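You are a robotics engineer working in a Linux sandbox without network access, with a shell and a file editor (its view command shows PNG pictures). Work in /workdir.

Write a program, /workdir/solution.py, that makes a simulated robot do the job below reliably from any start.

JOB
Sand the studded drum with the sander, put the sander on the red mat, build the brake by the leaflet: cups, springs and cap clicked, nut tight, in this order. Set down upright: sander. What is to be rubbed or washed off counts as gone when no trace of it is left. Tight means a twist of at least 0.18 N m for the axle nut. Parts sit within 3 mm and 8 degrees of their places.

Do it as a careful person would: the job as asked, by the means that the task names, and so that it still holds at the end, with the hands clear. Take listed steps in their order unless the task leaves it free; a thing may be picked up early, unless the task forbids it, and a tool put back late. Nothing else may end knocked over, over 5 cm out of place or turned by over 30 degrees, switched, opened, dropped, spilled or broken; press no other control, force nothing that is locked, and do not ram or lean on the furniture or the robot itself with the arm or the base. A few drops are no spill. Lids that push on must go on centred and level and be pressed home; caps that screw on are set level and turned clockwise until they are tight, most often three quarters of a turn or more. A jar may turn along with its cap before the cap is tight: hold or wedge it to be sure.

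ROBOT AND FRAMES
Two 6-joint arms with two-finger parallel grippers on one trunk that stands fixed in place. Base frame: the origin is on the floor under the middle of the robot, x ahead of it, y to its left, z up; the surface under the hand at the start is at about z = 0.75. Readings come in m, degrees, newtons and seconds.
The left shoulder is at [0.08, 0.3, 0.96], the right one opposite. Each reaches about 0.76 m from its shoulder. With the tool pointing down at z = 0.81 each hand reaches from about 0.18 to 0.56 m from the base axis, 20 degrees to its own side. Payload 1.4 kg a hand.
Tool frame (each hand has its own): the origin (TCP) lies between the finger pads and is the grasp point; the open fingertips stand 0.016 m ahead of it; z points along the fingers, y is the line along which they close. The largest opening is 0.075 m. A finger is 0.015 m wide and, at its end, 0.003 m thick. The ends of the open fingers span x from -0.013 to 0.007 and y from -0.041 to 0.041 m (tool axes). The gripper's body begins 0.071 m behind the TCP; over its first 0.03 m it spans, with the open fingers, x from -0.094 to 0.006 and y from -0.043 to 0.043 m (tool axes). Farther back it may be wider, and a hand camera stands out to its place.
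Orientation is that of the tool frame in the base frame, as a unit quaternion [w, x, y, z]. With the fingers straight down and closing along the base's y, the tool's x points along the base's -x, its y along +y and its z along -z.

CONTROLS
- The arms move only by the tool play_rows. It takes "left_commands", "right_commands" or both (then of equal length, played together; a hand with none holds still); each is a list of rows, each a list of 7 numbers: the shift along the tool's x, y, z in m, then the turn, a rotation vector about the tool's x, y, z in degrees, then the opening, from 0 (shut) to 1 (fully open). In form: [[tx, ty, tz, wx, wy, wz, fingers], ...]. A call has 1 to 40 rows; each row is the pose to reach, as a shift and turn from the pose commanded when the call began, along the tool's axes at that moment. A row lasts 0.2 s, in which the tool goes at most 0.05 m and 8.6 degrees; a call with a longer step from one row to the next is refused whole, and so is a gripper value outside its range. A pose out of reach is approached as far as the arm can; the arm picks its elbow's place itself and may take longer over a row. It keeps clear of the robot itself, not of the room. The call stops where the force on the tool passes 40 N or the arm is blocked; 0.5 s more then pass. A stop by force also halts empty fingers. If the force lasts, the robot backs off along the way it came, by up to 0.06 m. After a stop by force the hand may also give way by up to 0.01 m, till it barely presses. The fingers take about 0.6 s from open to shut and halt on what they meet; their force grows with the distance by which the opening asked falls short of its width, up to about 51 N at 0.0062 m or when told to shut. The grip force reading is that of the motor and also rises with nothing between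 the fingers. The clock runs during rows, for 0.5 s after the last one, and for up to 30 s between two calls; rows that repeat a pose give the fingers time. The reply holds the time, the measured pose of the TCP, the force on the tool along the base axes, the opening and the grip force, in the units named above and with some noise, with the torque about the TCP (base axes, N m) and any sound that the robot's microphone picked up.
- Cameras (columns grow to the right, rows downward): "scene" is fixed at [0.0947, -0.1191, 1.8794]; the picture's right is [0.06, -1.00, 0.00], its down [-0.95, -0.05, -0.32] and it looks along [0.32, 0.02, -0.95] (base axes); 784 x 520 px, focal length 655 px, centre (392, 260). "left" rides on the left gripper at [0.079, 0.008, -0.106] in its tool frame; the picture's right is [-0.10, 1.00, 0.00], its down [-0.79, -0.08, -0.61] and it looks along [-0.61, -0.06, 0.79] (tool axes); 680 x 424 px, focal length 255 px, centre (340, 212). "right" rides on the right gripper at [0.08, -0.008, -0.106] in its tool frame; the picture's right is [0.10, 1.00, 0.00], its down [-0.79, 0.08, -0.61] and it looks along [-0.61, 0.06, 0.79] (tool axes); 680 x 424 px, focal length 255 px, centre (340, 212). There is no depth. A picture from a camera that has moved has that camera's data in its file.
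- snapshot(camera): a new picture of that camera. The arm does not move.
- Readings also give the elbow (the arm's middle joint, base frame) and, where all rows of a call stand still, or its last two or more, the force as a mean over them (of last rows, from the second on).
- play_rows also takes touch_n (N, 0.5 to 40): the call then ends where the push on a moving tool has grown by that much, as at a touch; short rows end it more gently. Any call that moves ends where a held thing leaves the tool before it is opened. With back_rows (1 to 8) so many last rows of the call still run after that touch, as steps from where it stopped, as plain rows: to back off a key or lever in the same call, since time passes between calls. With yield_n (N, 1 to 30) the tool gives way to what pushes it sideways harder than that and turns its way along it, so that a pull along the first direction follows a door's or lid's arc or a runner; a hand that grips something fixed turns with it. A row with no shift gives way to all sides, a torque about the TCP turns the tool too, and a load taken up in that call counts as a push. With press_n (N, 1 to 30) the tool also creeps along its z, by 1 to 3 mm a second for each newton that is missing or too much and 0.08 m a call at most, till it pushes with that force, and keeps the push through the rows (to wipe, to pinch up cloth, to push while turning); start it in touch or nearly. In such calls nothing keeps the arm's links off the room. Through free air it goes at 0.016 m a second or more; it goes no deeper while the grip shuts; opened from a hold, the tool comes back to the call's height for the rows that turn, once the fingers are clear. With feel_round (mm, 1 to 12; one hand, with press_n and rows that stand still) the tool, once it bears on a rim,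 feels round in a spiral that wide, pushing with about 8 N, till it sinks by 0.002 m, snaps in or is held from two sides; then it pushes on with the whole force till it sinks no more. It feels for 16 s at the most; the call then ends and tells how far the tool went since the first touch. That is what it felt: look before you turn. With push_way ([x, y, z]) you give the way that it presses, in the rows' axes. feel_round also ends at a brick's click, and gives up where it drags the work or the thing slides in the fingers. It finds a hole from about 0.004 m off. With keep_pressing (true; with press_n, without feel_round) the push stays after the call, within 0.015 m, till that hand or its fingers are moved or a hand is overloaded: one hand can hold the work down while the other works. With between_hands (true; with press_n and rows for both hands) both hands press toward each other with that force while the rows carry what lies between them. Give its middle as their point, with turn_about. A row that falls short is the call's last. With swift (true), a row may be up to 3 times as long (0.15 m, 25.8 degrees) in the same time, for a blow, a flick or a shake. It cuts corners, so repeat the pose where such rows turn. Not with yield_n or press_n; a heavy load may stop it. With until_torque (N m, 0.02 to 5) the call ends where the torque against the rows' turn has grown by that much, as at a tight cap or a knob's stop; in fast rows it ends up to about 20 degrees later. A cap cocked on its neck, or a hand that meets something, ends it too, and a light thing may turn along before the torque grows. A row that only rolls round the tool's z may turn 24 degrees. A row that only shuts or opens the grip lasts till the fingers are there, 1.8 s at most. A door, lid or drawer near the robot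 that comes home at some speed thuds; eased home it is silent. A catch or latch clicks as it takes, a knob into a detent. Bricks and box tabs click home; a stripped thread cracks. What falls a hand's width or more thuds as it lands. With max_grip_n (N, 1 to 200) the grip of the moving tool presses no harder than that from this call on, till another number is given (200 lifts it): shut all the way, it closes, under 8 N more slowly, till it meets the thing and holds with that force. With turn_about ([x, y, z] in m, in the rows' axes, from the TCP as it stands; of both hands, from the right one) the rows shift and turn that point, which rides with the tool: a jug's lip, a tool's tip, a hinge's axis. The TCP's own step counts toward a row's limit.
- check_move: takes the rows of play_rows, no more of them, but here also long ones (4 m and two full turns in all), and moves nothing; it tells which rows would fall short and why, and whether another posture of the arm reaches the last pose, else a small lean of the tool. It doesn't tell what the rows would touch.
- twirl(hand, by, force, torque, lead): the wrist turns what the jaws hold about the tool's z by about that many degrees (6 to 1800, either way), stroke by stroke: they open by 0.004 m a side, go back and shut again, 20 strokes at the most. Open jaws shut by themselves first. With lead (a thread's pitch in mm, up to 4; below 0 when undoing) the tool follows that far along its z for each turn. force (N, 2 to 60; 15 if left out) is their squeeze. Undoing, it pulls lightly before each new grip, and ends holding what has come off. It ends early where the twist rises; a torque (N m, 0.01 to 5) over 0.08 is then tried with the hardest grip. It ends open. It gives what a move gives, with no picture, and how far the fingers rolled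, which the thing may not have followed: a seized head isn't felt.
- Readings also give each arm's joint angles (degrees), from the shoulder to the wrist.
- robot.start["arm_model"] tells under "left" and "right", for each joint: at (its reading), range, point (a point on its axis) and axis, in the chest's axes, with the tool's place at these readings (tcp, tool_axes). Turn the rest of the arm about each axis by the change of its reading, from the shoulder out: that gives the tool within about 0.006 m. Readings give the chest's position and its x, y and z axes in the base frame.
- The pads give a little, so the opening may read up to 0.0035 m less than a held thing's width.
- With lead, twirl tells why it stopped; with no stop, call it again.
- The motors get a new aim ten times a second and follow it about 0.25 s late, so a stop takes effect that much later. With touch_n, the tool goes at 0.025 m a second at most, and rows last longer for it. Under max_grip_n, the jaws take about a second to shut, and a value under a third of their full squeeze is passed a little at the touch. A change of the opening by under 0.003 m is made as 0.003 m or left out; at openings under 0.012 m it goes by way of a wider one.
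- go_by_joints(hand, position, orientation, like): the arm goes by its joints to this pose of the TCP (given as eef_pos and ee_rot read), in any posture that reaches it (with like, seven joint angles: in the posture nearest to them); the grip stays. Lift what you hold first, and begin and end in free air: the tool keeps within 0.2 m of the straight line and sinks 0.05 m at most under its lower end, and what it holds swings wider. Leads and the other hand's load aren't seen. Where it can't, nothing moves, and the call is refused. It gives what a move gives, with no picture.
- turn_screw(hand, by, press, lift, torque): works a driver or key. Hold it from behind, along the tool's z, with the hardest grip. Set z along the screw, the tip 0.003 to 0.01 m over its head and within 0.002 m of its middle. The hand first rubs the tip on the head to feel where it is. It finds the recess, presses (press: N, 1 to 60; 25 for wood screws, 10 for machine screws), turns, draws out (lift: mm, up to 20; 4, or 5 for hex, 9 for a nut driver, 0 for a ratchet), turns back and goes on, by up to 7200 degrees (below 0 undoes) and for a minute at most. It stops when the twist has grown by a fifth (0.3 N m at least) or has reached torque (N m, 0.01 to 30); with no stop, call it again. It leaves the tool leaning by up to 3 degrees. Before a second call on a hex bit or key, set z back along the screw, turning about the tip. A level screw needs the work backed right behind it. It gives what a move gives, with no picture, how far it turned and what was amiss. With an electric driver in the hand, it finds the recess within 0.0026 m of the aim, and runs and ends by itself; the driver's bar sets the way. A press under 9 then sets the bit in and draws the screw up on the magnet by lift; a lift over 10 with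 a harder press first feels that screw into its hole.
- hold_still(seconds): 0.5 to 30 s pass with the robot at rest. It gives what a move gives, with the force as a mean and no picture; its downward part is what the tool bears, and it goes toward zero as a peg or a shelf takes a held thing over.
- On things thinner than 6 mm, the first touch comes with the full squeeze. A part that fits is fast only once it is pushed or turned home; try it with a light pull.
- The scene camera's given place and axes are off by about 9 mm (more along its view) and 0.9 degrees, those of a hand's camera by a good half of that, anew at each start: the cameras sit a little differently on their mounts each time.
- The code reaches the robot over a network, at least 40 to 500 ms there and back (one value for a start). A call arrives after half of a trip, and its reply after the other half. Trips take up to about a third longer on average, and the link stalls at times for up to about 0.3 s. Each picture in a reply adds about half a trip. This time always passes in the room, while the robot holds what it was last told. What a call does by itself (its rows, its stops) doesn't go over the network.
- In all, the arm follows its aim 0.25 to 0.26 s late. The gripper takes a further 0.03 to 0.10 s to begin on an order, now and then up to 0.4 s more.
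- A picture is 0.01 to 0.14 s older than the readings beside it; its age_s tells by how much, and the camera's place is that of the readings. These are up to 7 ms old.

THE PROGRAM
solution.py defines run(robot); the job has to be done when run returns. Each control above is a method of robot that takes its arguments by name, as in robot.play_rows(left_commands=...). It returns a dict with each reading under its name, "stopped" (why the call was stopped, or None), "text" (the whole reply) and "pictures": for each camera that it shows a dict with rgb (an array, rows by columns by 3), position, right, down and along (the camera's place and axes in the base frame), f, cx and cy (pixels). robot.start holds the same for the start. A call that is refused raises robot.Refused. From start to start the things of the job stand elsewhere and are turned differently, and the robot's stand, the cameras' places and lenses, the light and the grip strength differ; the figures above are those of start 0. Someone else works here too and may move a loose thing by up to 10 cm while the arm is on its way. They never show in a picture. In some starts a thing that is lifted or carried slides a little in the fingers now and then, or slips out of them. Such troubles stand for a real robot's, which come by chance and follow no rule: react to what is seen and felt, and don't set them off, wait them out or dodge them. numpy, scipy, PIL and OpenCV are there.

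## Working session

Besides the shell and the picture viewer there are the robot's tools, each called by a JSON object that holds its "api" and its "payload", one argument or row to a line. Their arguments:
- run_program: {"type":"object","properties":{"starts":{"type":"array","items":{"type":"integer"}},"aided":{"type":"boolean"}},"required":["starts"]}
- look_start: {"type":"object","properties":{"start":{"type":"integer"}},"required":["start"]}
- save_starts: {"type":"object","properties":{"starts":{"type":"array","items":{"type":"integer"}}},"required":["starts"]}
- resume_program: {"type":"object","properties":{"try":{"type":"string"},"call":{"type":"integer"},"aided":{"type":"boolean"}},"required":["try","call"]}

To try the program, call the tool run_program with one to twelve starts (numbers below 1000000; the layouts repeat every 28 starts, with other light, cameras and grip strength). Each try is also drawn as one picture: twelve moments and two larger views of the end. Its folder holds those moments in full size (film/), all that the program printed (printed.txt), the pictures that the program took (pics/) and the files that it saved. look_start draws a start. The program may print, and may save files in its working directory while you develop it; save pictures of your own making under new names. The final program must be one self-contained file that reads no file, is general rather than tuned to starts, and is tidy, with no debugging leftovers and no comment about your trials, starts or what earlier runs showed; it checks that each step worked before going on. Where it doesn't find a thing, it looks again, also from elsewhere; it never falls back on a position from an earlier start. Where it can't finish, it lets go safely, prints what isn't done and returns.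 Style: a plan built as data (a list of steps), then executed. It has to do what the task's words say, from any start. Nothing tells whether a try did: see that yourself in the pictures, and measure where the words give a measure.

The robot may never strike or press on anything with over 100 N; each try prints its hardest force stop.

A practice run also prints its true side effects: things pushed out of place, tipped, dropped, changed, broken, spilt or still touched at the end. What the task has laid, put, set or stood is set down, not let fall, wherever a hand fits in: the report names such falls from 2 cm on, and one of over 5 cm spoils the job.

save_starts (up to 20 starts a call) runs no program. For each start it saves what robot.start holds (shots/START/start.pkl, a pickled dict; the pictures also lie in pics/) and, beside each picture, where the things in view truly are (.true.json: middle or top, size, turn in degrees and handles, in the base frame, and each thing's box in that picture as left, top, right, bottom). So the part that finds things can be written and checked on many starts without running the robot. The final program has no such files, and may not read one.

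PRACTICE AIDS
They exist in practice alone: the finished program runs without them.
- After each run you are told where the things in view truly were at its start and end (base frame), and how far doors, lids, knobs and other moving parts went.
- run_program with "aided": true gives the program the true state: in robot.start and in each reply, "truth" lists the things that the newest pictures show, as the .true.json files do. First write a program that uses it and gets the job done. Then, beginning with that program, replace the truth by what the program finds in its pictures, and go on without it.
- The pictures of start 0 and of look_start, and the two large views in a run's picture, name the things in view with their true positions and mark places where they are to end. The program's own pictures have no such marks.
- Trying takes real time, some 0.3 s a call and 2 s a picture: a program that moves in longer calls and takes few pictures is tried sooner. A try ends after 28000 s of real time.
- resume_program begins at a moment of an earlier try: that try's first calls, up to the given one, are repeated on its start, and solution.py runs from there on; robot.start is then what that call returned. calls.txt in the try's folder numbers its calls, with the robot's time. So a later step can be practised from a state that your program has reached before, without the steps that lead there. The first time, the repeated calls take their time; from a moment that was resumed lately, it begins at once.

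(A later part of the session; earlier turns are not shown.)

```bash
cd /workdir; cat src/n_drum.py src/o_nut.py
```

```text
# ---------------------------------------------------------------------------------------------
# The drum is too heavy for one hand. It is slid to where both reach it and carried by two studs.
# ---------------------------------------------------------------------------------------------

STUD_GRASPS = np.array([rz(45) @ shift(STUD) @ rz(180 + skew) @ pinch(68.5, pitch, 12)
                        for skew in (0, -10, 10, -20, 20) for pitch in (42, 48, 54, 61, 66)])
STUD_COSTS = np.repeat([0, 0.05, 0.05, 0.2, 0.2], 5)
BOTH_GRASPS = spins(2)[:, None] @ STUD_GRASPS
CARRY_HEIGHT, DRUM_RADIUS, BORE_FOOT, STUD_GRIP = SPINDLE_TOP + 16, 94.0, 41.0, 76.0
MOVABLE = (NUT, BEARING, CAP)
PAYLOAD, TRIM_RANGE = 13.7, np.array([10, 10, 0, 4, 4, 0])


def carry_plan(cell, drum, places, costs):
    """The best of some places to lift the drum from, with each hand's grasp and the pose to seat it in."""
    rooms = [cell.room(hand, [drum]) for hand in cell.hands]
    seats = cell.plate.pose @ shift(z=DRUM_FOOT) @ spins(36)

    def strains(poses):
        high = poses.copy()
        high[:, 2, 3] = CARRY_HEIGHT
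        return np.stack([strain(room.joints(np.stack([poses, high])[:, :, None] @ grasps)).max(0) + STUD_COSTS
                         for room, grasps in zip(rooms, BOTH_GRASPS)], 1)

    picks, ends = strains(places), strains(seats)
    bounds, checked = costs + picks.min(2).sum(1), np.zeros(len(places), bool)
    while bounds.min() < np.inf:
        k = bounds.argmin()
        for room, grasps, own in zip(rooms, BOTH_GRASPS, picks[k]) if not checked[k] else ():
            tools = places[k] @ grasps
            gaps = np.minimum(room.free(tools, 20), room.free(backed(tools, 45), 20))
            own += np.where(gaps > 6, np.clip(1 - gaps / 20, 0, 1), np.inf)
        both = picks[k] + ends
        turned = np.abs(wrap(angle_of(*seats[:, :2, 0].T) - heading(places[k, :3, 0]))) / 200
        totals = both.min(2).sum(1) + turned
        if checked[k]:
            LOG("carry plan", bounds[k], apply(inv(cell.plate.pose), places[k, :3, 3]), heading(places[k, :3, 0]), both[totals.argmin()].argmin(1), totals.argmin() * 10)
            return places[k], BOTH_GRASPS[[0, 1], both[totals.argmin()].argmin(1)], seats[totals.argmin()]
        bounds[k], checked[k] = costs[k] + totals.min(), True
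    return None


def path_gaps(drum, goals, points):
    """How near some points come to the drum on its straight way to each of some spots."""
    ways, points = goals - drum.pose[:2, 3], points - drum.pose[:2, 3]
    shares = np.clip(ways @ points.T / np.maximum(np.square(ways).sum(1, keepdims=True), 1), 0, 1)
    return np.linalg.norm(points - shares[..., None] * ways[:, None], axis=2).min(1) - DRUM_RADIUS


def in_the_way(cell, drum, goals):
    return {thing: path_gaps(drum, goals, apply(thing.pose, thing.kind.points[::len(thing.kind.points) // 400 + 1])[:, :2])
            for thing in cell.things if thing is not drum and not thing.holder}


def lifting_place(cell, drum):
    """Where to slide the drum to; small things that lie in the way count against a spot."""
    spots = apply(cell.plate.pose, np.mgrid[-170:41:15, -260:-99:15, 0:1].reshape(3, -1).T)[:, :2]
    costs = np.linalg.norm(spots - drum.pose[:2, 3], axis=1) / 400
    for thing, gaps in in_the_way(cell, drum, spots).items():
        costs += np.where(gaps > min(10, gaps.max() - 2), np.clip(1 - gaps / 25, 0, 1) / 2, 1.5 if thing.kind in MOVABLE else np.inf)
    spots, costs = spots[costs < np.inf], costs[costs < np.inf]
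    turns = np.arange(-45, 315, 10)
    places = np.array([shift(*spot) @ rz(heading(drum.pose[:3, 0]) + turns) for spot in spots]).reshape(-1, 4, 4)
    plan = carry_plan(cell, drum, places, np.add.outer(costs, np.abs(wrap(turns, 90)) / 90).ravel())
    if plan is None:
        raise Failed("there is no place where both hands can lift the drum")
    return plan[0] @ rz(-90 * round(heading((inv(drum.pose) @ plan[0])[:3, 0]) / 90))


def slide_drum(cell, drum, goal):
    """Draws the drum along the bench by its hub."""
    pairs = [(hand, grasp) for hand in cell.hands for grasp in DRUM.grasps]
    holds = Holds({hand: cell.room(hand, [drum]) for hand in cell.hands}, pairs, np.stack([drum.pose, goal])[:, None] @ DRUM.turns,
                  DRUM.spare, [grasp.cost for _, grasp in pairs])
    for turned, pair in zip(*np.unravel_index(holds.costs.sum(0).argsort(None)[:80], holds.costs.shape[1:])):
        hand, grasp = pairs[pair]
        if holds.costs[:, turned, pair].sum() < np.inf and holds.rooms[hand].free(holds.places[:, turned] @ grasp.pose, 70).min() > 6:
            break
    else:
        raise Failed("no hand can slide the drum")
    goal = goal @ DRUM.turns[turned]
    grip(cell, drum, Leg(hand, grasp, drum.pose @ DRUM.turns[turned], goal, True))
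    force, hand.bears = 6.0, GRIP_POINT
    for _ in range(40):
        before, rest = drum.pose, pose_step(inv(drum.pose) @ goal) * [1, 1, 0, 0, 0, 1]
        distance = np.linalg.norm(rest[:2])
        LOG("slide", force, rest, hand.force, TT(drum))
        if distance < 6 and abs(rest[5]) < 5:
            break
        level = shift(*before[:2, 3]) @ rz(heading(before[:3, 0]))
        hand.push = force * level[:3, :3] @ rest[:3] / max(distance, 8)
        step = step_pose(np.r_[rest[:3] * min(1, 15 / distance), 0, 0, np.clip(rest[5], -10, 10)])
        if hand.jump(hand.lead([hand.joints_for(tool_for(hand, level @ step))])[0]):
            break
        moved = np.linalg.norm(pose_step(inv(before) @ drum.pose))
        force = min(force + np.clip((8 - moved) / 5, -1, 1), 13)
    hand.push = np.zeros(3)
    hand.jump(hand.joints.copy())
    let_go(hand, DRUM.spare)
    drum.put(shift(*drum.pose[:2, 3]) @ rz(heading(drum.pose[:3, 0])), RESTING)
    cell.back_off(hand, 50)
    if not cell.look(hand, [drum], 16):
        raise Lost(drum)


class Yoke:
    """Both hands as one holder of the drum."""

    def __init__(self, cell, drum):
        self.cell, self.drum, self.hands, self.trim = cell, drum, cell.hands, np.zeros(6)
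        self.place, self.holds = drum.pose, [inv(drum.pose) @ hand.pose for hand in cell.hands]

    def frame(self, x):
        poses, motions = zip(*(hand.frame(x) for hand in self.hands))
        points = [apply(pose, GRIP_POINT) for pose in poses]
        moves = [motion[:3].T + np.cross(np.radians(motion[3:].T), point) for motion, point in zip(motions, points)]
        middle, span = (points[0] + points[1]) / 2, points[0] - points[1]
        axis, up = unit(span), unit(np.cross(span, poses[1][:3, 1] - poses[0][:3, 1]))
        pose = shift(*middle)
        pose[:3, :3] = np.c_[axis, np.cross(up, axis), up]
        spin = (np.degrees(np.cross(span, moves[0] - moves[1])) / (span @ span)
                + np.outer(axis @ (motions[0][3:] + motions[1][3:]), axis) / 2)
        return pose, np.c_[(moves[0] + moves[1]) / 2 - np.cross(np.radians(spin), middle), spin].T

    def step(self, goal, calm=True):
        """The hands, in turn, take the aims that bring the drum to a pose; calm: it is left to come to rest."""
        middle = shift(*apply(goal, [0, 0, STUD_GRIP]))
        command, now = middle @ step_pose(self.trim) @ inv(middle) @ goal, self.drum.pose
        for hand, hold in zip(self.hands, self.holds):
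            way, target = hand.joints_for(goal @ hold) - hand.joints_for(now @ hold), hand.joints_for(command @ hold)
            hand.ahead = np.clip(0.4 * hand.ahead + 2 * way, -FRICTION, FRICTION)
            trouble = hand.jump(target + hand.ahead - hand.burden(target) / STIFFNESS)
            self.cell.other(hand).read(hand.reply)
            if trouble or hand.opening < STUD_WIDTH / 2:
                raise Lost(self.drum)
        if calm:
            reply = self.cell.robot.hold_still(seconds=0.5)
            for hand in self.hands:
                hand.read(reply)
        LOG("y", *[p.round(1) for p in [pose_step(inv(self.cell.plate.pose) @ x) for x in (goal, self.drum.pose)]], *[(round(float(h.weight), 1), h.force.round().astype(int).tolist(), int(h.joints[2])) for h in self.hands], TT(self.drum))

    def learn(self, goal, gain=0.5):
        """Corrects the hands' shares of the weight, and the trim, by how far the drum hangs from a pose."""
        middle, pose = shift(*apply(goal, [0, 0, STUD_GRIP])), self.drum.pose
        miss = pose_step(inv(middle) @ goal @ inv(pose) @ middle)
        self.trim = np.clip(self.trim + gain * miss * [1, 1, 0, 1, 1, 0], -TRIM_RANGE, TRIM_RANGE)
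        for hand, hold in zip(self.hands, self.holds):
            low = apply(goal @ hold, GRIP_POINT)[2] - apply(pose @ hold, GRIP_POINT)[2]
            hand.weight = min(hand.weight + np.clip(0.08 * gain * low, -1.5, 1.5), PAYLOAD)

    def go(self, goal, pace=25.0):
        start = self.drum.pose
        count = int(np.ceil(row_count(start, goal, pace)))
        for k in range(1, count + 1):
            pose = between(start, goal, k / count)
            self.step(pose, k == count)
            self.learn(pose, 0.25)

    def settle(self, goal, tolerance, tries):
        """Tolerances: sideways at the drum's bore, in height, and of its tilt. Tells whether they were met."""
        for attempt in range(tries + 1):
            miss = pose_step(inv(goal @ shift(z=BORE_FOOT)) @ self.drum.pose @ shift(z=BORE_FOOT))
            met = np.less([np.hypot(*miss[:2]), abs(miss[2]), np.hypot(*miss[3:5])], tolerance).all()
            if met or attempt == tries:
                return met
            self.learn(goal)
            self.step(goal)

    def look(self):
        self.drum.loosen([0.3, 0.3, 0.3, 0.3, 0.5, 0.3])
        for camera in *self.hands, self.cell.watcher:
            self.cell.look(camera, [self.drum])

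    def bear(self, weights):
        """Takes up the drum's weight, or gives it over to what is under the drum."""
        pose = self.drum.pose
        for weight in weights:
            for hand in self.hands:
                hand.weight, hand.push = weight, np.zeros(3)
            self.step(pose, False)


class Lowering(Insertion):
    """The insertion of the drum, which hangs in the yoke."""

    def at(self, height, aside=(0, 0)):
        return self.cell.plate.pose @ shift(*aside, height) @ self.goal

    def look(self):
        self.hand.look()

    def hover(self, height, aside, tolerance, tries):
        self.hand.settle(self.at(height, aside), (*tolerance, 1.0), tries)

    def approach(self):
        yoke, top = self.hand, CARRY_HEIGHT - DRUM_FOOT
        yoke.go(shift(z=CARRY_HEIGHT - self.thing.pose[2, 3]) @ self.thing.pose)
        yoke.settle(shift(z=CARRY_HEIGHT - self.thing.pose[2, 3]) @ self.thing.pose, (10, 6, 3), 4)
        yoke.go(self.at(top))
        for height, tolerance in ((top, 5), (top - 42, 3), (self.seat.entry + 18, 1.5)):
            yoke.go(self.at(height))
            self.look()
            self.hover(height, (0, 0), (tolerance, 4), 6)
        return np.eye(2) / 2.5

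    def rise(self, height, aside):
        for hand in self.cell.hands:
            hand.push = np.zeros(3)
        self.hand.step(self.at(height, aside))

    def sink(self, aside, force=3.0, step=8.0):
        before = self.off[2]
        for hand in self.cell.hands:
            hand.push = -(force - 2) / 2 * UP
        self.hand.step(self.at(max(before - step, -2), aside))
        return before - self.off[2]

    def withdraw(self):
        """Takes the drum back to where it stood."""
        yoke = self.hand
        self.rise(self.off[2], self.off[:2])
        for pose in (self.at(CARRY_HEIGHT - DRUM_FOOT), shift(z=CARRY_HEIGHT) @ yoke.place, shift(z=15) @ yoke.place):
            yoke.go(pose)
        yoke.go(shift(z=-2) @ yoke.place, 6)
        yoke.bear((7, 3, 0))


def take_drum(cell, drum, place, grasps):
    drum.base = drum.base @ inv(drum.pose) @ place
    for hand, grasp in zip(cell.hands, grasps):
        cell.travel(hand, backed(drum.pose @ grasp, 45), 40)
        if not cell.look(hand, [drum], 24):
            raise Lost(drum)
        hand.go(backed(drum.pose @ grasp, 26), 12, STUD_WIDTH + 10)
        cell.look(hand, [drum])
        hand.settle(backed(drum.pose @ grasp, 24), GRIP_POINT, (1.5, 3), 4)
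        hand.go(drum.pose @ grasp, 6)
        hand.settle(drum.pose @ grasp, GRIP_POINT, (1.5, 1.2))
        hand.play([hand.aim], 0)
        LOG("stud", pose_step(inv(drum.pose @ grasp) @ hand.pose), hand.opening)
        hand.stays, hand.bears = True, GRIP_POINT
        if not -5 < hand.opening - STUD_WIDTH < 3:
            raise Lost(drum)
    yoke = Yoke(cell, drum)
    cell.hands[0].read(cell.hands[1].reply)
    drum.put(inv(yoke.frame(cell.belief.mean)[0]) @ drum.pose, [1, 1, 1, 0.5, 1, 1], yoke)
    yoke.look()
    return yoke


def leave_drum(cell, drum, pose, holder, sigma):
    """The hands let go of the studs and draw back."""
    hands = [hand for hand in cell.hands if hand.stays]
    for hand in hands:
        hand.weight, hand.push, hand.stays = 0.0, np.zeros(3), False
        hand.jump(hand.joints.copy())
    for hand in hands:
        hand.play([hand.aim], STUD_WIDTH + 10)
    drum.put(pose, sigma, holder)
    for hand in hands:
        cell.back_off(hand, 45)


# ---------------------------------------------------------------------------------------------
# The nut is run down in strokes: the leaning hand swings round the spindle like a spanner.
# ---------------------------------------------------------------------------------------------

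NUT_START, NUT_SEAT, SPANNER_FLOOR, SPANNER_OPENING, STROKE = 151.0, 142.0, 145.5, 36.0, 60.0
SNUG, TIGHT = 0.09, 0.25   # N m, beyond what it takes to run the nut down


def spanner_plan(cell, nut):
    """The hand that turns the nut, and its pose on the plate at the start of a stroke."""
    yaws, plans = np.arange(0, 360, 5), []
    for hand, pitch in itertools.product(cell.hands, PITCHES):
        room, poses = cell.room(hand, [nut]), rz(yaws) @ pinch(SPANNER_FLOOR, pitch)
        tools = cell.plate.pose @ poses
        costs = np.maximum(strain(room.joints(tools)), strain(room.joints(shift(z=10) @ tools)))
        reached = costs < np.inf
        costs[reached] += np.where(room.arm_gap(tools[reached], room.joints(tools[reached])) > 8, 0, np.inf)
        worst = np.max([np.roll(costs, k) for k in range(-1, int(STROKE / 5) + 2)], 0)
        plans.append((worst.min(), hand, poses[worst.argmin()]))
    cost, hand, start = min(plans, key=lambda plan: plan[0])
    if cost == np.inf:
        raise Failed("no hand can turn the nut")
    LOG("spanner", cost, hand.side, lean(start), heading(start[:3, 2]))
    return hand, start


def tighten(cell, nut):
    hand, start = spanner_plan(cell, nut)

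    def at(angle):
        return cell.plate.pose @ rz(-angle) @ start

    def angle_at(pose):
        return wrap(heading(at(0)[:3, 1]) - heading(pose[:3, 1]))

    def swing(last, pace, rest=0, **options):
        angles = np.linspace(angle_at(hand.pose), last, int(abs(last - angle_at(hand.pose)) / pace) + 2)
        return hand.follow([hand.joints_for(at(angle)) for angle in [*angles[1:], *[last] * rest]], **options)

    def twist():
        return hand.torque[2] - (np.median(running) if len(running) > 4 else 0.1)

    running, snug, firm = [], False, 0
    cell.travel(hand, cell.room(hand).clear_of(at(0), 25), SPANNER_OPENING)
    for stroke in range(50):
        if stroke % 6 == 0:
            nut.loosen([0, 0, 1.5, 0, 0, 4])
            cell.look(hand, [*cell.marks, nut])
        if stroke == 0:
            hand.go(at(0), 8)
        first = (angle_at(nut.pose) + 5) % STROKE - 5
        swing(first, ROW_TURN)
        hand.settle(at(first), GRIP_POINT, (2.5, 3), 2)
        hand.play([hand.aim], 0)
        if not -4 < hand.opening - NUT.grasps[0].width < 4:
            raise Failed("the nut is not in the hand")
        before = angle_at(hand.pose)
        while angle_at(hand.pose) < STROKE - 6:
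            last = angle_at(hand.pose)
            stopped = swing(min(last + 11, STROKE) if snug else STROKE, 6, 4 if snug else 1, until_torque=0.6)
            LOG("turn", stroke, hand.opening, angle_at(hand.pose), hand.torque[2] * 10, twist() * 10, (stopped or "")[:60], (inv(cell.plate.pose) @ nut.pose)[2, 3])
            snug = snug or bool(stopped) or twist() > SNUG
            firm += twist() > TIGHT or angle_at(hand.pose) < last + 1
            tight = firm >= 2 or twist() > 1.7 * TIGHT
            if tight:
                break
            hand.sync()
        running += [hand.torque[2]] * (not snug)
        nut.base = nut.base @ rz(before - angle_at(hand.pose))
        let_go(hand, SPANNER_OPENING - hand.opening)
        if tight:
            break
    cell.back_off(hand, 30)
    nut.loosen([0, 0, 1.5, 0, 0, 4])
    cell.look(hand, [*cell.marks, nut])
    if not tight or (inv(cell.plate.pose) @ nut.pose)[2, 3] > NUT_SEAT + 2.5:
        raise Failed("the nut is not tight")
```

```bash
cd /workdir; cat src/p_find.py src/q_survey.py
```

```text
# ---------------------------------------------------------------------------------------------
# Finding: a kind's paint is sought all over the bench, and the best places are tried by its edges.
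# ---------------------------------------------------------------------------------------------

CELL_SIZE, PROBES = 3.0, 80


@functools.cache
def probes(kind, lie):
    """Points on a lying thing, and points just round it."""
    points = apply(lying(kind, lie), kind.points)
    low, high = points[:, :2].min(0) - 12, points[:, :2].max(0) + 12
    plan = np.mgrid[low[0]:high[0]:1.5, low[1]:high[1]:1.5].reshape(2, -1).T
    distances, nearest = cKDTree(points[:, :2]).query(plan)
    around = np.c_[plan, points[nearest, 2]][(distances > 6) & (distances < 8)]
    return [group[np.linspace(0, len(group) - 1, PROBES).astype(int)] for group in (points, around)]


def lying(kind, lie):
    """A thing's pose with its middle over the origin; lie 0 is on the bench, 1 on a fixture."""
    return shift(*-apply(kind.lies[lie], kind.middle)[:2]) @ kind.lies[lie]


class View:
    """A picture from a known place. doubt: about that place, in degrees."""

    def __init__(self, picture, eye, hiders, doubt=0.5):
        self.picture, self.eye, self.hiders, self.doubt = picture, eye, hiders, doubt

    def uncovered(self, faces):
        """Which pixels are clear of some triangles."""
        faces, covered = apply(inv(self.eye), faces), np.zeros(self.picture.rgb.shape[:2], np.uint8)
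        for corners in self.picture.project(faces[(faces[..., 2] > 5).all(1)]).clip(-9000, 9000).astype(np.int32):
            cv2.fillConvexPoly(covered, corners, 1)
        return cv2.dilate(covered, np.ones((5, 5), np.uint8)) == 0


class Search:
    """Looks for things within a box on the bench, given in some frame, in some views."""

    def __init__(self, frame, area, views, known=()):
        self.grid, self.size = frame @ shift(*area[0]), ((area[2] - area[0]) / CELL_SIZE).astype(int)
        self.views, self.faces = [], [NO_FACES]
        for view in views:
            view.open = view.uncovered(view.hiders)
            view.weights = self.weights(view).astype(np.float32)
            weights = view.weights * self.chart(view, view.open, 0)
            if weights.sum() > 300:
                colours = np.log(view.picture.smooth + 8)
                view.colours = colours - np.median(self.chart(view, colours, 0)[weights > 0.2 * weights.max()], 0)
                self.views.append(view)
        self.fixtures = np.zeros(self.size, np.uint8)
        for thing in known:
            if thing.kind in FIXTURES:
                plan = apply(inv(self.grid) @ thing.pose, thing.kind.points)[:, 1::-1] / CELL_SIZE
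                cv2.fillConvexPoly(self.fixtures, cv2.convexHull(plan.astype(np.int32)), 1)
            else:
                self.note(thing.kind, thing.pose)

    def note(self, kind, pose):
        self.faces.append(apply(pose, kind.shape.faces))
        for view in self.views:
            view.open &= view.uncovered(self.faces[-1])

    def spots(self, view, height):
        """Maps (row, column, 1) of the grid at a height to the camera's frame."""
        return (inv(view.eye) @ self.grid @ shift(z=height))[:3, [0, 1, 3]] * [CELL_SIZE, CELL_SIZE, 1]

    def chart(self, view, image, height):
        lens = np.r_[np.c_[view.picture.focal * np.eye(2), view.picture.centre], [UP]]
        return cv2.warpPerspective(image.astype(np.float32), (lens @ self.spots(view, height))[:, [1, 0, 2]],
                                   tuple(self.size[::-1]), flags=cv2.INTER_LINEAR | cv2.WARP_INVERSE_MAP)

    def weights(self, view):
        """How sharply a view shows each place: pixels to the mm, up to 1."""
        depth = np.tensordot(self.spots(view, 0)[2], [*np.indices(self.size), np.ones(self.size)], 1)
        return np.where(depth > 50, view.picture.focal * np.sqrt(view.eye[2, 3] / depth.clip(50) ** 3), 0).clip(0, 1)

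    def candidates(self, kind, count):
        """The poses at which the paint best fills the thing and stays out of what is round it."""
        reach = np.linalg.norm(kind.points[:, :2] - kind.middle[:2], axis=1).max()
        margin = int((reach + 16) / CELL_SIZE) + 2
        mixes = np.float32([PAINTS[paint] for paint in kind.paint.split()])
        likenesses = [np.dstack([np.maximum.reduce([view.colours @ mix for mix in mixes]).clip(0, 1) * view.open, view.open])
                      for view in self.views]

        @functools.cache
        def layer(level):
            sums = sum(self.chart(view, likeness, 6 * level) * view.weights[..., None]
                       for view, likeness in zip(self.views, likenesses))
            patches = cv2.morphologyEx(sums[..., 0] / (sums[..., 1] + 0.15), cv2.MORPH_TOPHAT, np.ones((2 * margin - 7,) * 2))
            return np.pad(patches, margin)

        tries = [(lie, yaw) for lie in range(len(kind.lies)) for yaw in yaws_to_try(kind, kind.lies[lie])]
        scores = np.zeros((len(tries), *self.size), np.float32)
        for score, (lie, yaw) in zip(scores, tries):
            for sign, group in zip((1, -1), probes(kind, lie)):
                for i, j, level in np.round(apply(rz(yaw), group) / [CELL_SIZE, CELL_SIZE, 6] + [margin, margin, 0]).astype(int):
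                    score += sign / PROBES * layer(level)[i:i + self.size[0], j:j + self.size[1]]
            score *= self.fixtures == lie
        found = []
        for _ in range(count):
            k, i, j = np.unravel_index(scores.argmax(), scores.shape)
            lie, yaw = tries[k]
            found.append((float(scores[k, i, j]), self.grid @ shift(i * CELL_SIZE, j * CELL_SIZE) @ rz(yaw) @ lying(kind, lie)))
            alike = [abs(wrap(angle - yaw)) < 35 for _, angle in tries]
            near = int(reach / CELL_SIZE / 2) + 3
            scores[alike, max(i - near, 0):i + near + 1, max(j - near, 0):j + near + 1] = -1
        return found

    def clearest(self, kind, pose, count):
        points = apply(pose, kind.points[::len(kind.points) // 60])
        merits = []
        for view in self.views:
            seen = apply(inv(view.eye), points)
            shown = view.picture.shows(seen) & (view.picture.sample(view.picture.project(seen)[None], np.uint8(view.open))[0] > 0)
            merits.append(shown.mean() ** 2 * view.picture.focal / np.linalg.norm(seen.mean(0)))
        return [self.views[k] for k in np.argsort(merits)[::-1][:count] if merits[k] > 0.2 * max(merits)]

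    def tried(self, kind, pose):
        """A pose made exact by the edges in the clearest views, and the share of the edges that were met."""
        belief, met, count = Belief(), 0.0, 10
        thing = Thing(belief, kind, pose, [10, 10, 0.3, 0.05, 0.05, 8])
        for view in self.clearest(kind, pose, 3):
            belief.reset(view, [2, 2, 2] + [view.doubt] * 3)
            camera = functools.partial(belief.stepped, key=view, pose=view.eye, pivot=view.eye)
            fit = belief.fit(view.picture, camera, [thing.sight], np.concatenate([view.hiders, *self.faces]),
                             round(view.doubt * view.picture.focal / 40))
            belief.accept(fit)
            met, count = met + fit.scores[0] * fit.counts[0] * np.exp(-fit.surprise ** 2 / 100), count + fit.counts[0]
        return met / count, thing.pose

    def find(self, kinds, count=4):
        """The best find of one of some kinds, as its merit, kind and pose."""
        finds = [(paint, kind, pose) for kind in kinds for paint, pose in self.candidates(kind, count)]
        best = max(paint for paint, _, _ in finds)
        tries = [(paint, kind, *self.tried(kind, pose)) for paint, kind, pose in finds if paint > 0.6 * best or paint == best]
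        paint, kind, edges, pose = max(tries, key=lambda found: found[0] + 2 * found[2])
        self.last = sorted([(round(t[0], 2), round(float(t[2]), 2)) for t in tries], key=lambda t: -t[0] - 2 * t[1])[:3]
        return paint + 2 * edges, kind, pose


def yaws_to_try(kind, lie):
    if len(kind.turns) > 6 or kind is PLATE:
        return [0]
    if kind is LEAFLET:
        return np.arange(-66, 67, 6)   # it faces the robot
    return np.arange(0, 360 / (len(kind.turns) if lean(lie) < 1 else 1), 15)


# ---------------------------------------------------------------------------------------------
# The survey: the plate is found, the hands are measured against it, and then all else is sought.
# ---------------------------------------------------------------------------------------------

SIGHT_LINE = unit([-0.25, 0.0, 1.0])   # from a hand's camera, clear of the fingers
AHEAD, WORK_AREA = box(200, 1000, -500, 600), box(-320, 360, -500, 520)
SURVEY_SPOTS = ((-170, 320), (30, 300), (220, 300), (100, 110), (-170, 110), (-160, -110), (40, -240), (-160, -340))
WANTED = (DRUM, MAT, SANDER, RIGHT_SHOE, LEFT_SHOE, CAP, BEARING, BEARING, SPACER, WASHER, SPRING, SPRING, NUT, CUP, CUP, CYLINDER)
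JUST_FOUND = np.array([6, 6, 0.3, 0.05, 0.05, 3])


def outlooks(cell, hand, point, facing=None):
    """Ever new poses from which a hand's camera has a point in clear view, rather from where it is facing; each with its cost."""
    yaw, pitch, swing, distance = np.mgrid[-45:46:15, -15:56:10, -20:21:20, 170:531:30].reshape(4, -1)
    poses = rz(heading(point - shoulder(hand.side)) + yaw) @ ry(180 - pitch) @ rx(swing)
    poses[:, :3, 3] = point - apply(poses, [hand.mount[:3, 3]])[:, 0] - distance[:, None] * (poses[:, :3, :3] @ SIGHT_LINE)
    room = cell.room(hand)
    joints = room.joints(poses)
    costs = strain(joints) + np.abs(distance - 230) / 50 + np.abs(pitch - 10) / 40 + np.where(poses[:, 2, 3] > 135, 0, np.inf)
    if facing is not None:
        costs += np.degrees(np.arccos(-poses[:, :3, :3] @ SIGHT_LINE @ facing)) / 6
    while costs.min() < np.inf:
        k = costs.argmin()
        if room.free(poses[k:k + 1], FULL_OPENING)[0] >= WAY_MARGIN:
            yield costs[k], poses[k]
            costs += 4 * np.exp(-np.nansum(np.square(joints - joints[k]), axis=1) / 30 ** 2)
        costs[k] = np.inf


def next_view(views):
    for _, pose in views:
        return pose
    raise Failed("there is no place to look from")


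def view_from(cell, camera, doubt=0.5):
    picture = camera.snapshot()
    if cell.plate:
        cell.look(camera, cell.marks, 0, picture)
    fingers = [apply(sight.frame(cell.belief.mean)[0], sight.shape.faces) for sight in camera.sights]
    return View(picture, camera.eye, np.concatenate([cell.hiders(camera), *fingers]), doubt)


def views_of(cell, spots, skip):
    """Views of some spots on the bench, each by the hand that sees it best but for some poses, and a view of it all."""
    shots, views = [], []
    for spot in spots:
        options = [(*option, hand) for hand in cell.hands for option in itertools.islice(outlooks(cell, hand, spot), skip, skip + 1)]
        shots += sorted(options, key=lambda option: option[0])[:1]
    for _, pose, hand in sorted(shots, key=lambda shot: (shot[2].parked, shot[2].side)):
        with contextlib.suppress(NoWay):
            cell.travel(hand, pose, None if hand.held else FULL_OPENING)
            views.append(view_from(cell, hand))
    cell.park_all()
    return views + [view_from(cell, cell.watcher)]


def seek(cell, wanted, spots):
    """Finds a thing for each of some kinds: first at some spots, then all over the bench and from other sides."""
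    wanted, views, found = list(wanted), [], []
    for attempt, least in enumerate((1.6, 1.5, 1.35, 1.1)):
        views += views_of(cell, spots, attempt)
        search, spots = Search(cell.plate.pose, WORK_AREA, views, cell.things), []
        for first in list(wanted):
            rivals = [kind for kind in set(wanted) if kind.paint == first.paint == RIGHT_SHOE.paint] or [first]
            merit, kind, pose = search.find(rivals)
            LOG("seek", attempt, kind.name, f"{merit:.2f}", apply(inv(cell.plate.pose), pose[:3, 3]), search.last)
            if merit > least:
                search.note(kind, pose)
                found.append(cell.add(kind, pose, JUST_FOUND + (kind is SPRING) * np.array([0, 0, 0.1, 3, 3, 0])))
                wanted.remove(kind)
            else:
                spots += [apply(pose, kind.middle)] if kind is not LEAFLET else survey_spots(cell)[4:6]
        if not wanted:
            return found
        if attempt and LEAFLET not in wanted:
            spots += survey_spots(cell)
    raise Failed(f"the {wanted[0].name} is nowhere to be seen")


def survey_spots(cell):
    return [apply(cell.plate.pose, [*spot, 0]) for spot in SURVEY_SPOTS]


def find_plate(cell):
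    """Finds the plate with cameras that are not yet measured."""
    views = [view_from(cell, cell.watcher, 1.0)]
    for hand in cell.hands:
        cell.belief.accept(cell.belief.fit(hand.snapshot(), hand.camera, hand.sights, hand.body, 0, (8, *SPREADS)))
        hand.go(shift(z=max(185 - hand.pose[2, 3], 0)) @ hand.pose @ ry(-15))
        hand.sync()
    for yaw in (-15, 10, -40):
        for hand in cell.hands:
            side = SIDES[hand.side]
            cell.move(hand, tool_pose([330, side * 200, 235], side * yaw, 15))
            views.append(view_from(cell, hand, 4.0))
            cell.park(hand)
        views.append(view_from(cell, cell.watcher, 1.0))
        search = Search(np.eye(4), AHEAD, views)
        merit, _, pose = search.find([PLATE], 8)
        LOG("plate", merit, pose_step(pose), search.last)
        if merit > 1.1:
            return cell.add(PLATE, shift(*pose[:2, 3]), [15, 15, 0.7, 0.01, 0.01, 6])
    raise Failed("the backing plate is nowhere to be seen")


def turn_plate(cell, hand, picture):
    """Turns the plate's pose to where its pins fit a picture best."""
    base = shift(*cell.plate.base[:2, 3])

    def merit(yaw):
        cell.plate.base = base @ rz(yaw)
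        return cell.belief.fit(picture, hand.camera, [cell.plate.sight], hand.solid, 60, (12, 8, *SPREADS)).scores[0]

    cell.plate.base = base @ rz(max(range(-60, 61, 10), key=merit))


def measure_hand(cell, hand, first):
    """Looks at the plate from several sides, which shows the arm's and the camera's errors."""
    good = 0
    for _, pose in itertools.islice(outlooks(cell, hand, apply(cell.plate.pose, [0, 0, 60])), 12):
        with contextlib.suppress(NoWay):
            cell.travel(hand, pose)
            picture = hand.snapshot()
            if first and not good:
                turn_plate(cell, hand, picture)
            good += cell.look(hand, [cell.plate], 60 if good < 3 else 10, picture, 0.53, (12, 8, *SPREADS))
        if good == 5:
            return
    raise Failed(f"the {hand.side} hand cannot make out the backing plate")


def nearer_hand(cell, thing):
    return min(cell.hands, key=lambda hand: np.linalg.norm(thing.pose[:3, 3] - shoulder(hand.side)))


def survey(cell):
    cell.things, cell.plate = [], None
    cell.plate = find_plate(cell)
    nearer = nearer_hand(cell, cell.plate)
    measure_hand(cell, nearer, True)
    measure_hand(cell, cell.other(nearer), False)
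    cell.park_all()
    cell.look(cell.watcher, [cell.plate], 24)
    for kind, pose in FIXTURES.items():
        cell.add(kind, cell.plate.pose @ pose, RESTING)
    seek(cell, [LEAFLET], apply(cell.plate.pose, [(30, 120, 60), (30, -120, 60)]))
    seek(cell, WANTED, survey_spots(cell))
```

```bash
cd /workdir; cat src/r_job.py tmp/harness.py tmp/run17.py
```

```text
# ---------------------------------------------------------------------------------------------
# The steps of the job. Each can be begun again after a mishap, and checks its own result.
# ---------------------------------------------------------------------------------------------

JUST_SEATED = np.array([1.0, 1.0, 1.5, 1.5, 1.5, 1.5])
ASTRAY = np.array([5.0, 5.0, 5.0, 8.0, 8.0, 8.0])


def sand_drum(cell):
    drum, rusty, tried = cell.the(DRUM), EIGHTHS, {angle: [] for angle in EIGHTHS}
    outward = heading(drum.pose[:3, 3] - shoulder(nearer_hand(cell, drum).side))
    hand = fetch(cell, cell.the(SANDER), shift(*drum.pose[:2, 3], 100) @ rz(outward) @ spins(4), 10).hand
    for _ in range(6):
        rusty = rusty_ones(cell, hand, drum, rusty)
        if not len(rusty):
            return
        for angle in rusty:
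            with contextlib.suppress(NoWay):
                rub(cell, hand, drum, angle, tried[angle])
    raise Failed("some rust is left on the drum")


def put_sander_on_mat(cell):
    sander, mat = cell.the(SANDER), cell.the(MAT)
    leg = fetch(cell, sander, mat.pose @ shift(z=5) @ spins(24))
    place = inv(mat.pose) @ leg.target
    cell.travel(leg.hand, tool_for(leg.hand, shift(z=70) @ leg.target))
    if not cell.look(leg.hand, [mat], 24):
        raise Lost(mat)
    set_down(cell, leg.hand, mat.pose @ place)
    if np.linalg.norm((sander.pose - mat.pose)[:2, 3]) > 15:
        raise Failed("the sander is not on the mat")


def off_seat(cell, thing):
    """How far a fitted thing is from its seat: sideways, in height and in tilt."""
    off = pose_step(inv(cell.plate.pose @ thing.base) @ thing.pose @ shift(*thing.kind.middle))
    return np.array([np.hypot(*off[:2] - thing.kind.middle[:2]), off[2] - thing.kind.middle[2], np.hypot(*off[3:5])])


def sits(cell, hand, thing, seat):
    """Whether a thing is in its seat; where one picture leaves doubt, others are taken from other sides."""
    limits = [3.0, seat.slack + 0.7, 8.0 if thing.kind is not SPRING else 30.0]
    poses = itertools.islice(outlooks(cell, hand, apply(thing.pose, thing.kind.middle)), 3)
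    seen = cell.look(hand, [*cell.marks, thing] if thing.kind is not DRUM else [thing])
    LOG("sits", seen, off_seat(cell, thing), TT(thing))
    if seen and (off_seat(cell, thing) < limits).all():
        return True
    thing.loosen(ASTRAY)
    for _, pose in poses:
        cell.travel(hand, pose)
        seen = cell.look(hand, list({*cell.marks, thing}))
        LOG("sits", seen, off_seat(cell, thing), TT(thing))
    return seen and (off_seat(cell, thing) < limits).all()


def insert(cell, seat):
    """Brings a loose part to its seat and lets it go there; gives the hand that did it."""
    loose = [thing for thing in cell.things if thing.kind is seat.kind and thing not in cell.fitted.values()]
    thing = min(loose, key=lambda thing: (not thing.holder, np.linalg.norm((thing.pose - cell.the(DRUM).pose)[:2, 3])))
    leg = fetch(cell, thing, cell.plate.pose @ seat.poses, seat.entry + seat.clear)
    hand, goal, clicks = leg.hand, inv(cell.plate.pose) @ leg.target, leg.hand.clicks
    Insertion(cell, thing, seat, goal, leg.grasp.above).run()
    centred = np.hypot(*apply(leg.grasp.pose, GRIP_POINT)[:2]) < 9
    if seat.forces and centred and hand.clicks == clicks and not (seat.clicks and leg.grasp.above):
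        bear_down(hand, seat.forces[:3])
    if hand.clicks > clicks:
        cell.clicked.add(thing)
    height = (inv(cell.plate.pose @ goal) @ thing.pose)[2, 3]
    let_go(hand, seat.spare)
    cell.fitted[seat] = thing
    thing.put(goal, JUST_SEATED + [0, 0, max(height, 0), 5 * (seat.kind is SPRING), 0, 0], cell.plate)
    cell.back_off(hand, 40)
    return hand


def fit(cell, seat):
    hand = insert(cell, seat) if seat not in cell.fitted else nearer_hand(cell, cell.plate)
    thing = cell.fitted[seat]
    for _ in range(0 if not seat.forces else 3 if seat.clicks else 1):
        if thing not in cell.clicked:
            cell.look(hand, [*cell.marks, thing])
            clicks = sum(each.clicks for each in cell.hands)
            hand = press(cell, thing, seat.forces)
            thing.put(thing.base, JUST_SEATED + [0, 0, 0, 5 * (seat.kind is SPRING), 0, 0], cell.plate)
            if sum(each.clicks for each in cell.hands) > clicks:
                cell.clicked.add(thing)
    if seat.clicks and thing in cell.clicked:
        cell.look(hand, [*cell.marks, thing])
    elif not sits(cell, hand, thing, seat):
        del cell.fitted[seat]
        raise Failed(f"the {thing.kind.name} is not in its seat")
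    elif seat.clicks:
        raise Failed(f"the {thing.kind.name} has not clicked")


def bring_drum_near(cell, drum):
    goal = lifting_place(cell, drum)
    for thing, gap in in_the_way(cell, drum, goal[None, :2, 3]).items():
        if gap[0] < 10 and thing.kind in MOVABLE:
            put_aside(cell, thing, lambda spot: path_gaps(drum, goal[None, :2, 3], spot[None])[0] > 55)
    slide_drum(cell, drum, goal)


def fit_drum(cell, seat):
    drum = cell.the(DRUM)
    for _ in range(4):
        plan = carry_plan(cell, drum, drum.pose @ DRUM.turns, np.zeros(4))
        if plan:
            break
        bring_drum_near(cell, drum)
    else:
        raise Failed("the drum cannot be brought within reach of both hands")
    place, grasps, goal = plan
    goal = inv(cell.plate.pose) @ goal
    try:
        yoke = take_drum(cell, drum, place, grasps)
        yoke.bear((5, 9, 11))
        yoke.settle(shift(z=25) @ yoke.place, (8, 6, 2), 10)
        Lowering(cell, drum, seat, goal).run()
        yoke.bear((7, 3, 0))
    except Failed:
        leave_drum(cell, drum, shift(*drum.pose[:2, 3]) @ rz(heading(drum.pose[:3, 0])), None, JUST_FOUND)
        raise
    turned = rz(heading((inv(cell.plate.pose @ goal) @ drum.pose)[:3, 0]))
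    leave_drum(cell, drum, goal @ turned, cell.plate, [0.5, 0.5, 1.5, 0.3, 0.3, 3])
    cell.fitted[seat] = drum
    cell.look(cell.hands[0], [drum])
    if not sits(cell, cell.hands[1], drum, seat):
        raise Failed("the drum is not in its seat")


def tighten_nut(cell):
    tighten(cell, cell.the(NUT))


# ---------------------------------------------------------------------------------------------
# The plan, and its execution.
# ---------------------------------------------------------------------------------------------

ANY_WAY, ACROSS = spins(24), rz([90, -90])
CLICK = {"forces": (14, 20, 25, 30), "clicks": True}


@dataclass
class Step:
    words: str
    action: object
    seat: Seat = None

    def do(self, cell):
        self.action(cell, *[self.seat] if self.seat else [])


PLAN = [
    Step("find the things", survey),
    Step("sand the drum", sand_drum),
    Step("put the sander on the red mat", put_sander_on_mat),
    Step("set the wheel cylinder in its pocket", fit, Seat(CYLINDER, shift(POCKET, 0, DECK) @ ACROSS, 4.2)),
    *(Step(f"lay the {kind.name} on its pins", fit, Seat(kind, shift(z=SHOE_WEB)[None], 11, point=(0, side * HOLD_DOWN[1], 0)))
      for kind, side in ((RIGHT_SHOE, -1), (LEFT_SHOE, 1))),
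    *(Step(f"click the {name} cup on", fit, Seat(CUP, shift(0, side * HOLD_DOWN[1], SHOE_WEB + 2.1) @ ANY_WAY, 8.3, slack=4, **CLICK))
      for name, side in (("right", -1), ("left", 1))),
    *(Step(f"click the {name} spring in", fit,
           Seat(SPRING, shift(side * SPRING_HOLE[0], 0, SHOE_WEB + 7.3) @ ACROSS, 7.5, point=(0, 0, -13), slack=4, **CLICK))
      for name, side in (("far", 1), ("near", -1))),
    Step("slide the inner bearing down the spindle", fit, Seat(BEARING, shift(z=COLLAR_TOP) @ ANY_WAY, SHOULDER_TOP - COLLAR_TOP, 32)),
    Step("slide the spacer down the spindle", fit, Seat(SPACER, shift(z=COLLAR_TOP + 12) @ ANY_WAY, SHOULDER_TOP - COLLAR_TOP - 12, 32)),
    Step("lower the drum over the shoes", fit_drum, Seat(DRUM, shift(z=DRUM_FOOT) @ ANY_WAY, 44, 85, (0, 0, 40))),
    Step("press the outer bearing into the hub", fit, Seat(BEARING, shift(z=127) @ ANY_WAY, 11.5, 32, forces=(10, 18, 25, 28), spare=8)),
    Step("lay the washer on", fit, Seat(WASHER, shift(z=139) @ ANY_WAY, 17.4, 15, spare=8)),
    Step("set the nut on the spindle", fit, Seat(NUT, shift(z=NUT_START) @ ANY_WAY, 5.4, spare=8)),
    Step("tighten the nut", tighten_nut),
    Step("click the cap on", fit, Seat(CAP, shift(z=133) @ ANY_WAY, 6, 35, spare=8, **CLICK)),
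]
ATTEMPTS = 6


def recover(cell, failure):
    """Frees the hands, finds what was lost, and sets down what is held."""
    for hand in cell.hands:
        if not hand.parked:
            hand.weight *= bool(hand.held)
            hand.relax()
            if not hand.held and hand.jaws == 0:
                hand.play([hand.aim], hand.opening + 10)
            cell.back_off(hand, 40)
    if isinstance(failure, Lost):
        thing = failure.thing
        cell.things.remove(thing)
        try:
            seek(cell, [thing.kind], [apply(thing.pose, thing.kind.middle) * [1, 1, 0]])
        except Failed:
            cell.things.append(thing)
            raise
    else:
        for hand in cell.hands:
            if hand.held:
                put_aside(cell, hand.held)


def carry_out(cell, step):
    """Does a step, beginning it again after a mishap; raises Failed if it cannot be done."""
    failure = None
    for _ in range(ATTEMPTS):
        try:
            if failure:
                recover(cell, failure)
            return step.do(cell)
        except Failed as error:
            failure = error
            print(f"{step.words}: {failure}")
            LOG("FAILED", step.words, failure, WHERE())
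    raise failure


def run(robot):
    cell = Cell(robot)
    for number, step in enumerate(PLAN):
        try:
            carry_out(cell, step)
        except Failed:
            with contextlib.suppress(Failed):
                recover(cell, None)
            print("Not done:", "; ".join(step.words for step in PLAN[number:]))
            break
    else:
        print("The job is done.")
    with contextlib.suppress(Failed):
        cell.park_all()
from types import SimpleNamespace as NS
import pickle as _pk, time as _time, traceback as _tb
np.set_printoptions(precision=2,suppress=True,linewidth=200)
class Rec:
    """logs all calls"""
    def __init__(s,robot):
        s._r=robot; s.start=robot.start; s.Refused=robot.Refused; s.f=open('calls.pkl','wb'); s.n=0; s.truth=robot.start.get('truth'); s.note('start',{},robot.start)
    def note(s,name,kw,r=None):
        if isinstance(r,dict) and r.get('pictures'):
            r=dict(r); r['pictures']={k:{**{a:b for a,b in v.items() if a!='rgb'},'png':cv2.imencode('.png',v['rgb'])[1]} for k,v in r['pictures'].items()}
        _pk.dump((name,kw,r),s.f); s.f.flush()
    def __getattr__(s,name):
        fn=getattr(s._r,name)
        def call(**kw):
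            s.n+=1
            try: r=fn(**kw)
            except s.Refused as e: s.note(name,kw,str(e)); raise
            s.note(name,kw,r)
            if r.get('truth'): s.truth=r['truth']
            if r.get('heard'): LOG('HEARD',r['heard'])
            return r
        return call
TRUTH=True
_DBG=dict(n=0,robot=None,pics=True)
def LOG(*a):
    print(f"[{_DBG['robot'].n}]",*[f'{x:.1f}' if isinstance(x,float) else x.round(1) if isinstance(x,np.ndarray) else x for x in a],file=_DBG['log'],flush=True)
def DEBUG(cell,hand,pic,things,fit,good):
    n=_DBG['robot'].n
    LOG('look',hand.side[0],*[f'{t.kind.name}:{s:.2f}/{c}' for t,s,c in zip(things,fit.scores,fit.counts)],f'f{min(fit.scores[-2:]):.2f} s{fit.surprise:.1f}','' if good else 'BAD')
    eye=inv(hand.camera(fit.mean)[0]); items=[(s.shape,eye@s.frame(fit.mean)[0]) for s in [t.sight for t in things]+hand.sights]
    faces=np.concatenate([apply(p,s.faces) for s,p in items]); px=[]
    for s,p in items[:len(things)]:
        P=apply(p,s.points[s.edges(inv(p)[:3,3])]); P=P[P[:,2]>10]; px.append(pic.project(P[~hidden(P,faces,2.5)]))
    if TRUTH: LOG('   T',*[(t['name'][:6],(np.array(t['centre'])*1000-BENCH).astype(int).tolist(),t['yaw'],t['tilt']) for t in _DBG['robot'].truth or [] if 'centre' in t and any(th.kind.name.split()[-1] in t['name'] and np.linalg.norm(np.array(t['centre'])*1000-BENCH-apply(th.pose,th.kind.middle))<30 for th in things if th.kind is not PLATE)])
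    _DBG['robot'].note('overlay',dict(n=n,px=px,good=good,side=hand.side,names=[t.kind.name for t in things]))
def WHERE(): return ' '.join(f'{f.name}:{f.lineno}' for f in _tb.extract_tb(__import__('sys').exc_info()[2])[2:])
def TT(th):
    if not TRUTH: return ''
    c=apply(th.pose,th.kind.middle); L=[(np.linalg.norm(np.array(t['centre'])*1000-BENCH-c),t) for t in _DBG['robot'].truth or [] if 'centre' in t and th.kind.name.split()[-1] in t['name']]
    if not L: return ''
    t=min(L,key=lambda a:a[0])[1]; return f"T{(np.array(t['centre'])*1000-BENCH).round().astype(int).tolist()}/{t['yaw']:.0f}/{t['tilt']}"
def start_dev(robot):
    robot=Rec(robot); _DBG['robot']=robot; _DBG['log']=open('log.txt','w'); return robot
def truth_pose(t):
    key='centre' if 'centre' in t else 'top'; p=np.array(t[key])*1000-BENCH; n=t['name']; T=shift(p[0],p[1],0)@rz(t['yaw'])
    if n=='relined shoe':
        T=shift(z=14)@T@rx(t['tilt'])@rz(90)@shift(.8,39,0)
        return (LEFT_SHOE,T@rx(180)) if t['tilt']>90 else (RIGHT_SHOE,T)
    if n=='return spring': return SPRING,(shift(z=16.2)@T if t['tilt']<30 else shift(z=5.3)@T@shift(y=-3.8)@rx(72))
    K={'hold-down cup':CUP,'wheel bearing':BEARING,'spacer tube':SPACER,'axle washer':WASHER,'axle nut':NUT,'dust cap':CAP,'sander':SANDER,'studded drum':DRUM,'wheel cylinder':CYLINDER,'red mat':MAT}.get(n)
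    return K,(shift(z=12)@T if K is WASHER else T)
def save_state(cell,name):
    r=cell.robot
    for h in cell.hands+[cell.watcher]: h.robot=None
    cell.robot=None
    class P(_pk.Pickler):
        def persistent_id(s,o):
            if isinstance(o,Seat): return ('S',next(k for k,s in enumerate(PLAN) if s.seat is o))
            if isinstance(o,Grasp):
                for k,v in globals().items():
                    if isinstance(v,Kind) and k.isupper():
                        for i,g in enumerate(v.grasps):
                            if g is o: return ('G',k,i)
            if isinstance(o,Kind): return ('K',next(k for k,v in globals().items() if v is o and k.isupper()))
            if isinstance(o,type) and o.__name__ in globals() and globals()[o.__name__] is o and o.__module__==Kind.__module__: return ('K',o.__name__)
    with open(f'state_{r.n+_DBG["n"]}.pkl','wb') as f: P(f).dump(cell)
    cell.robot=r
    for h in cell.hands+[cell.watcher]: h.robot=r
    LOG('saved',name,r.n+_DBG['n'])
def load_state(robot,path):
    class U(_pk.Unpickler):
        def persistent_load(s,p): return PLAN[p[1]].seat if p[0]=='S' else globals()[p[1]].grasps[p[2]] if p[0]=='G' else globals()[p[1]]
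    cell=U(open(path,'rb')).load(); cell.robot=robot
    if not hasattr(cell,'watcher'): cell.watcher=Watcher(NS(start=_pk.load(open('/workdir/shots/'+path.split('_start')[1].split('/')[0]+'/start.pkl','rb'))),cell.belief)
    for h in cell.hands+[cell.watcher]: h.robot=robot
    return cell
def first(cell,K): return next(t for t in cell.things if t.kind is K and t.holder is None)
def check_found(cell,T):
    o=[]
    for th in cell.things:
        c=[(np.linalg.norm(apply(th.pose,K.middle)-apply(q,K.middle)),min(np.linalg.norm(pose_step(inv(th.pose@u)@q)[3:]) for u in K.turns)) for K,q in map(truth_pose,T) if K is th.kind]
        if c: d,a=min(c); o.append(f'{d:.0f}' if d<12 and a<15 else f'{th.kind.name}!{d:.0f}/{a:.0f}')
    W=truth_pose(next(t for t in T if t['name']=='axle washer'))[1]@rz(90)@shift(180,35,-12)
    LOG('CHECK',pose_step(inv(W)@cell.plate.pose)[[0,1,5]],*o)
def run(robot):
    import glob
    robot=start_dev(robot); T=list(robot.truth or []); V0=View.__init__
    def wrapped(f):
        def g(s): p=f(s); T.extend(robot.truth or []); return p
        return g
    Hand.snapshot=wrapped(Hand.snapshot); Watcher.snapshot=wrapped(Watcher.snapshot)
    def vi(s,p,eye,hiders,doubt=.5): V0(s,p,eye,hiders,doubt); robot.note('view',dict(eye=eye,hiders=hiders.astype(np.float32),doubt=doubt))
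    View.__init__=vi
    if RESUME:
        _DBG['n']=RESUME[1]; cell=load_state(robot,glob.glob(f'/workdir/runs/{RESUME[0]}*/state_{RESUME[1]}.pkl')[0])
    else: cell=Cell(robot); cell.step=0
    try:
        for k in range(cell.step,UPTO+1):
            LOG('STEP',k,PLAN[k].words,'t',cell.hands[0].reply['clock'] if hasattr(cell.hands[0],'reply') else 0,'cpu',_time.process_time())
            carry_out(cell,PLAN[k]); cell.step=k+1; save_state(cell,f'before {k+1}')
            if k==0 and T: check_found(cell,T)
        cell.park_all(); LOG('END ok')
    except Failed as e: LOG('END failed',k,e)
    except Exception: LOG('END crash',_tb.format_exc()[-900:])
```

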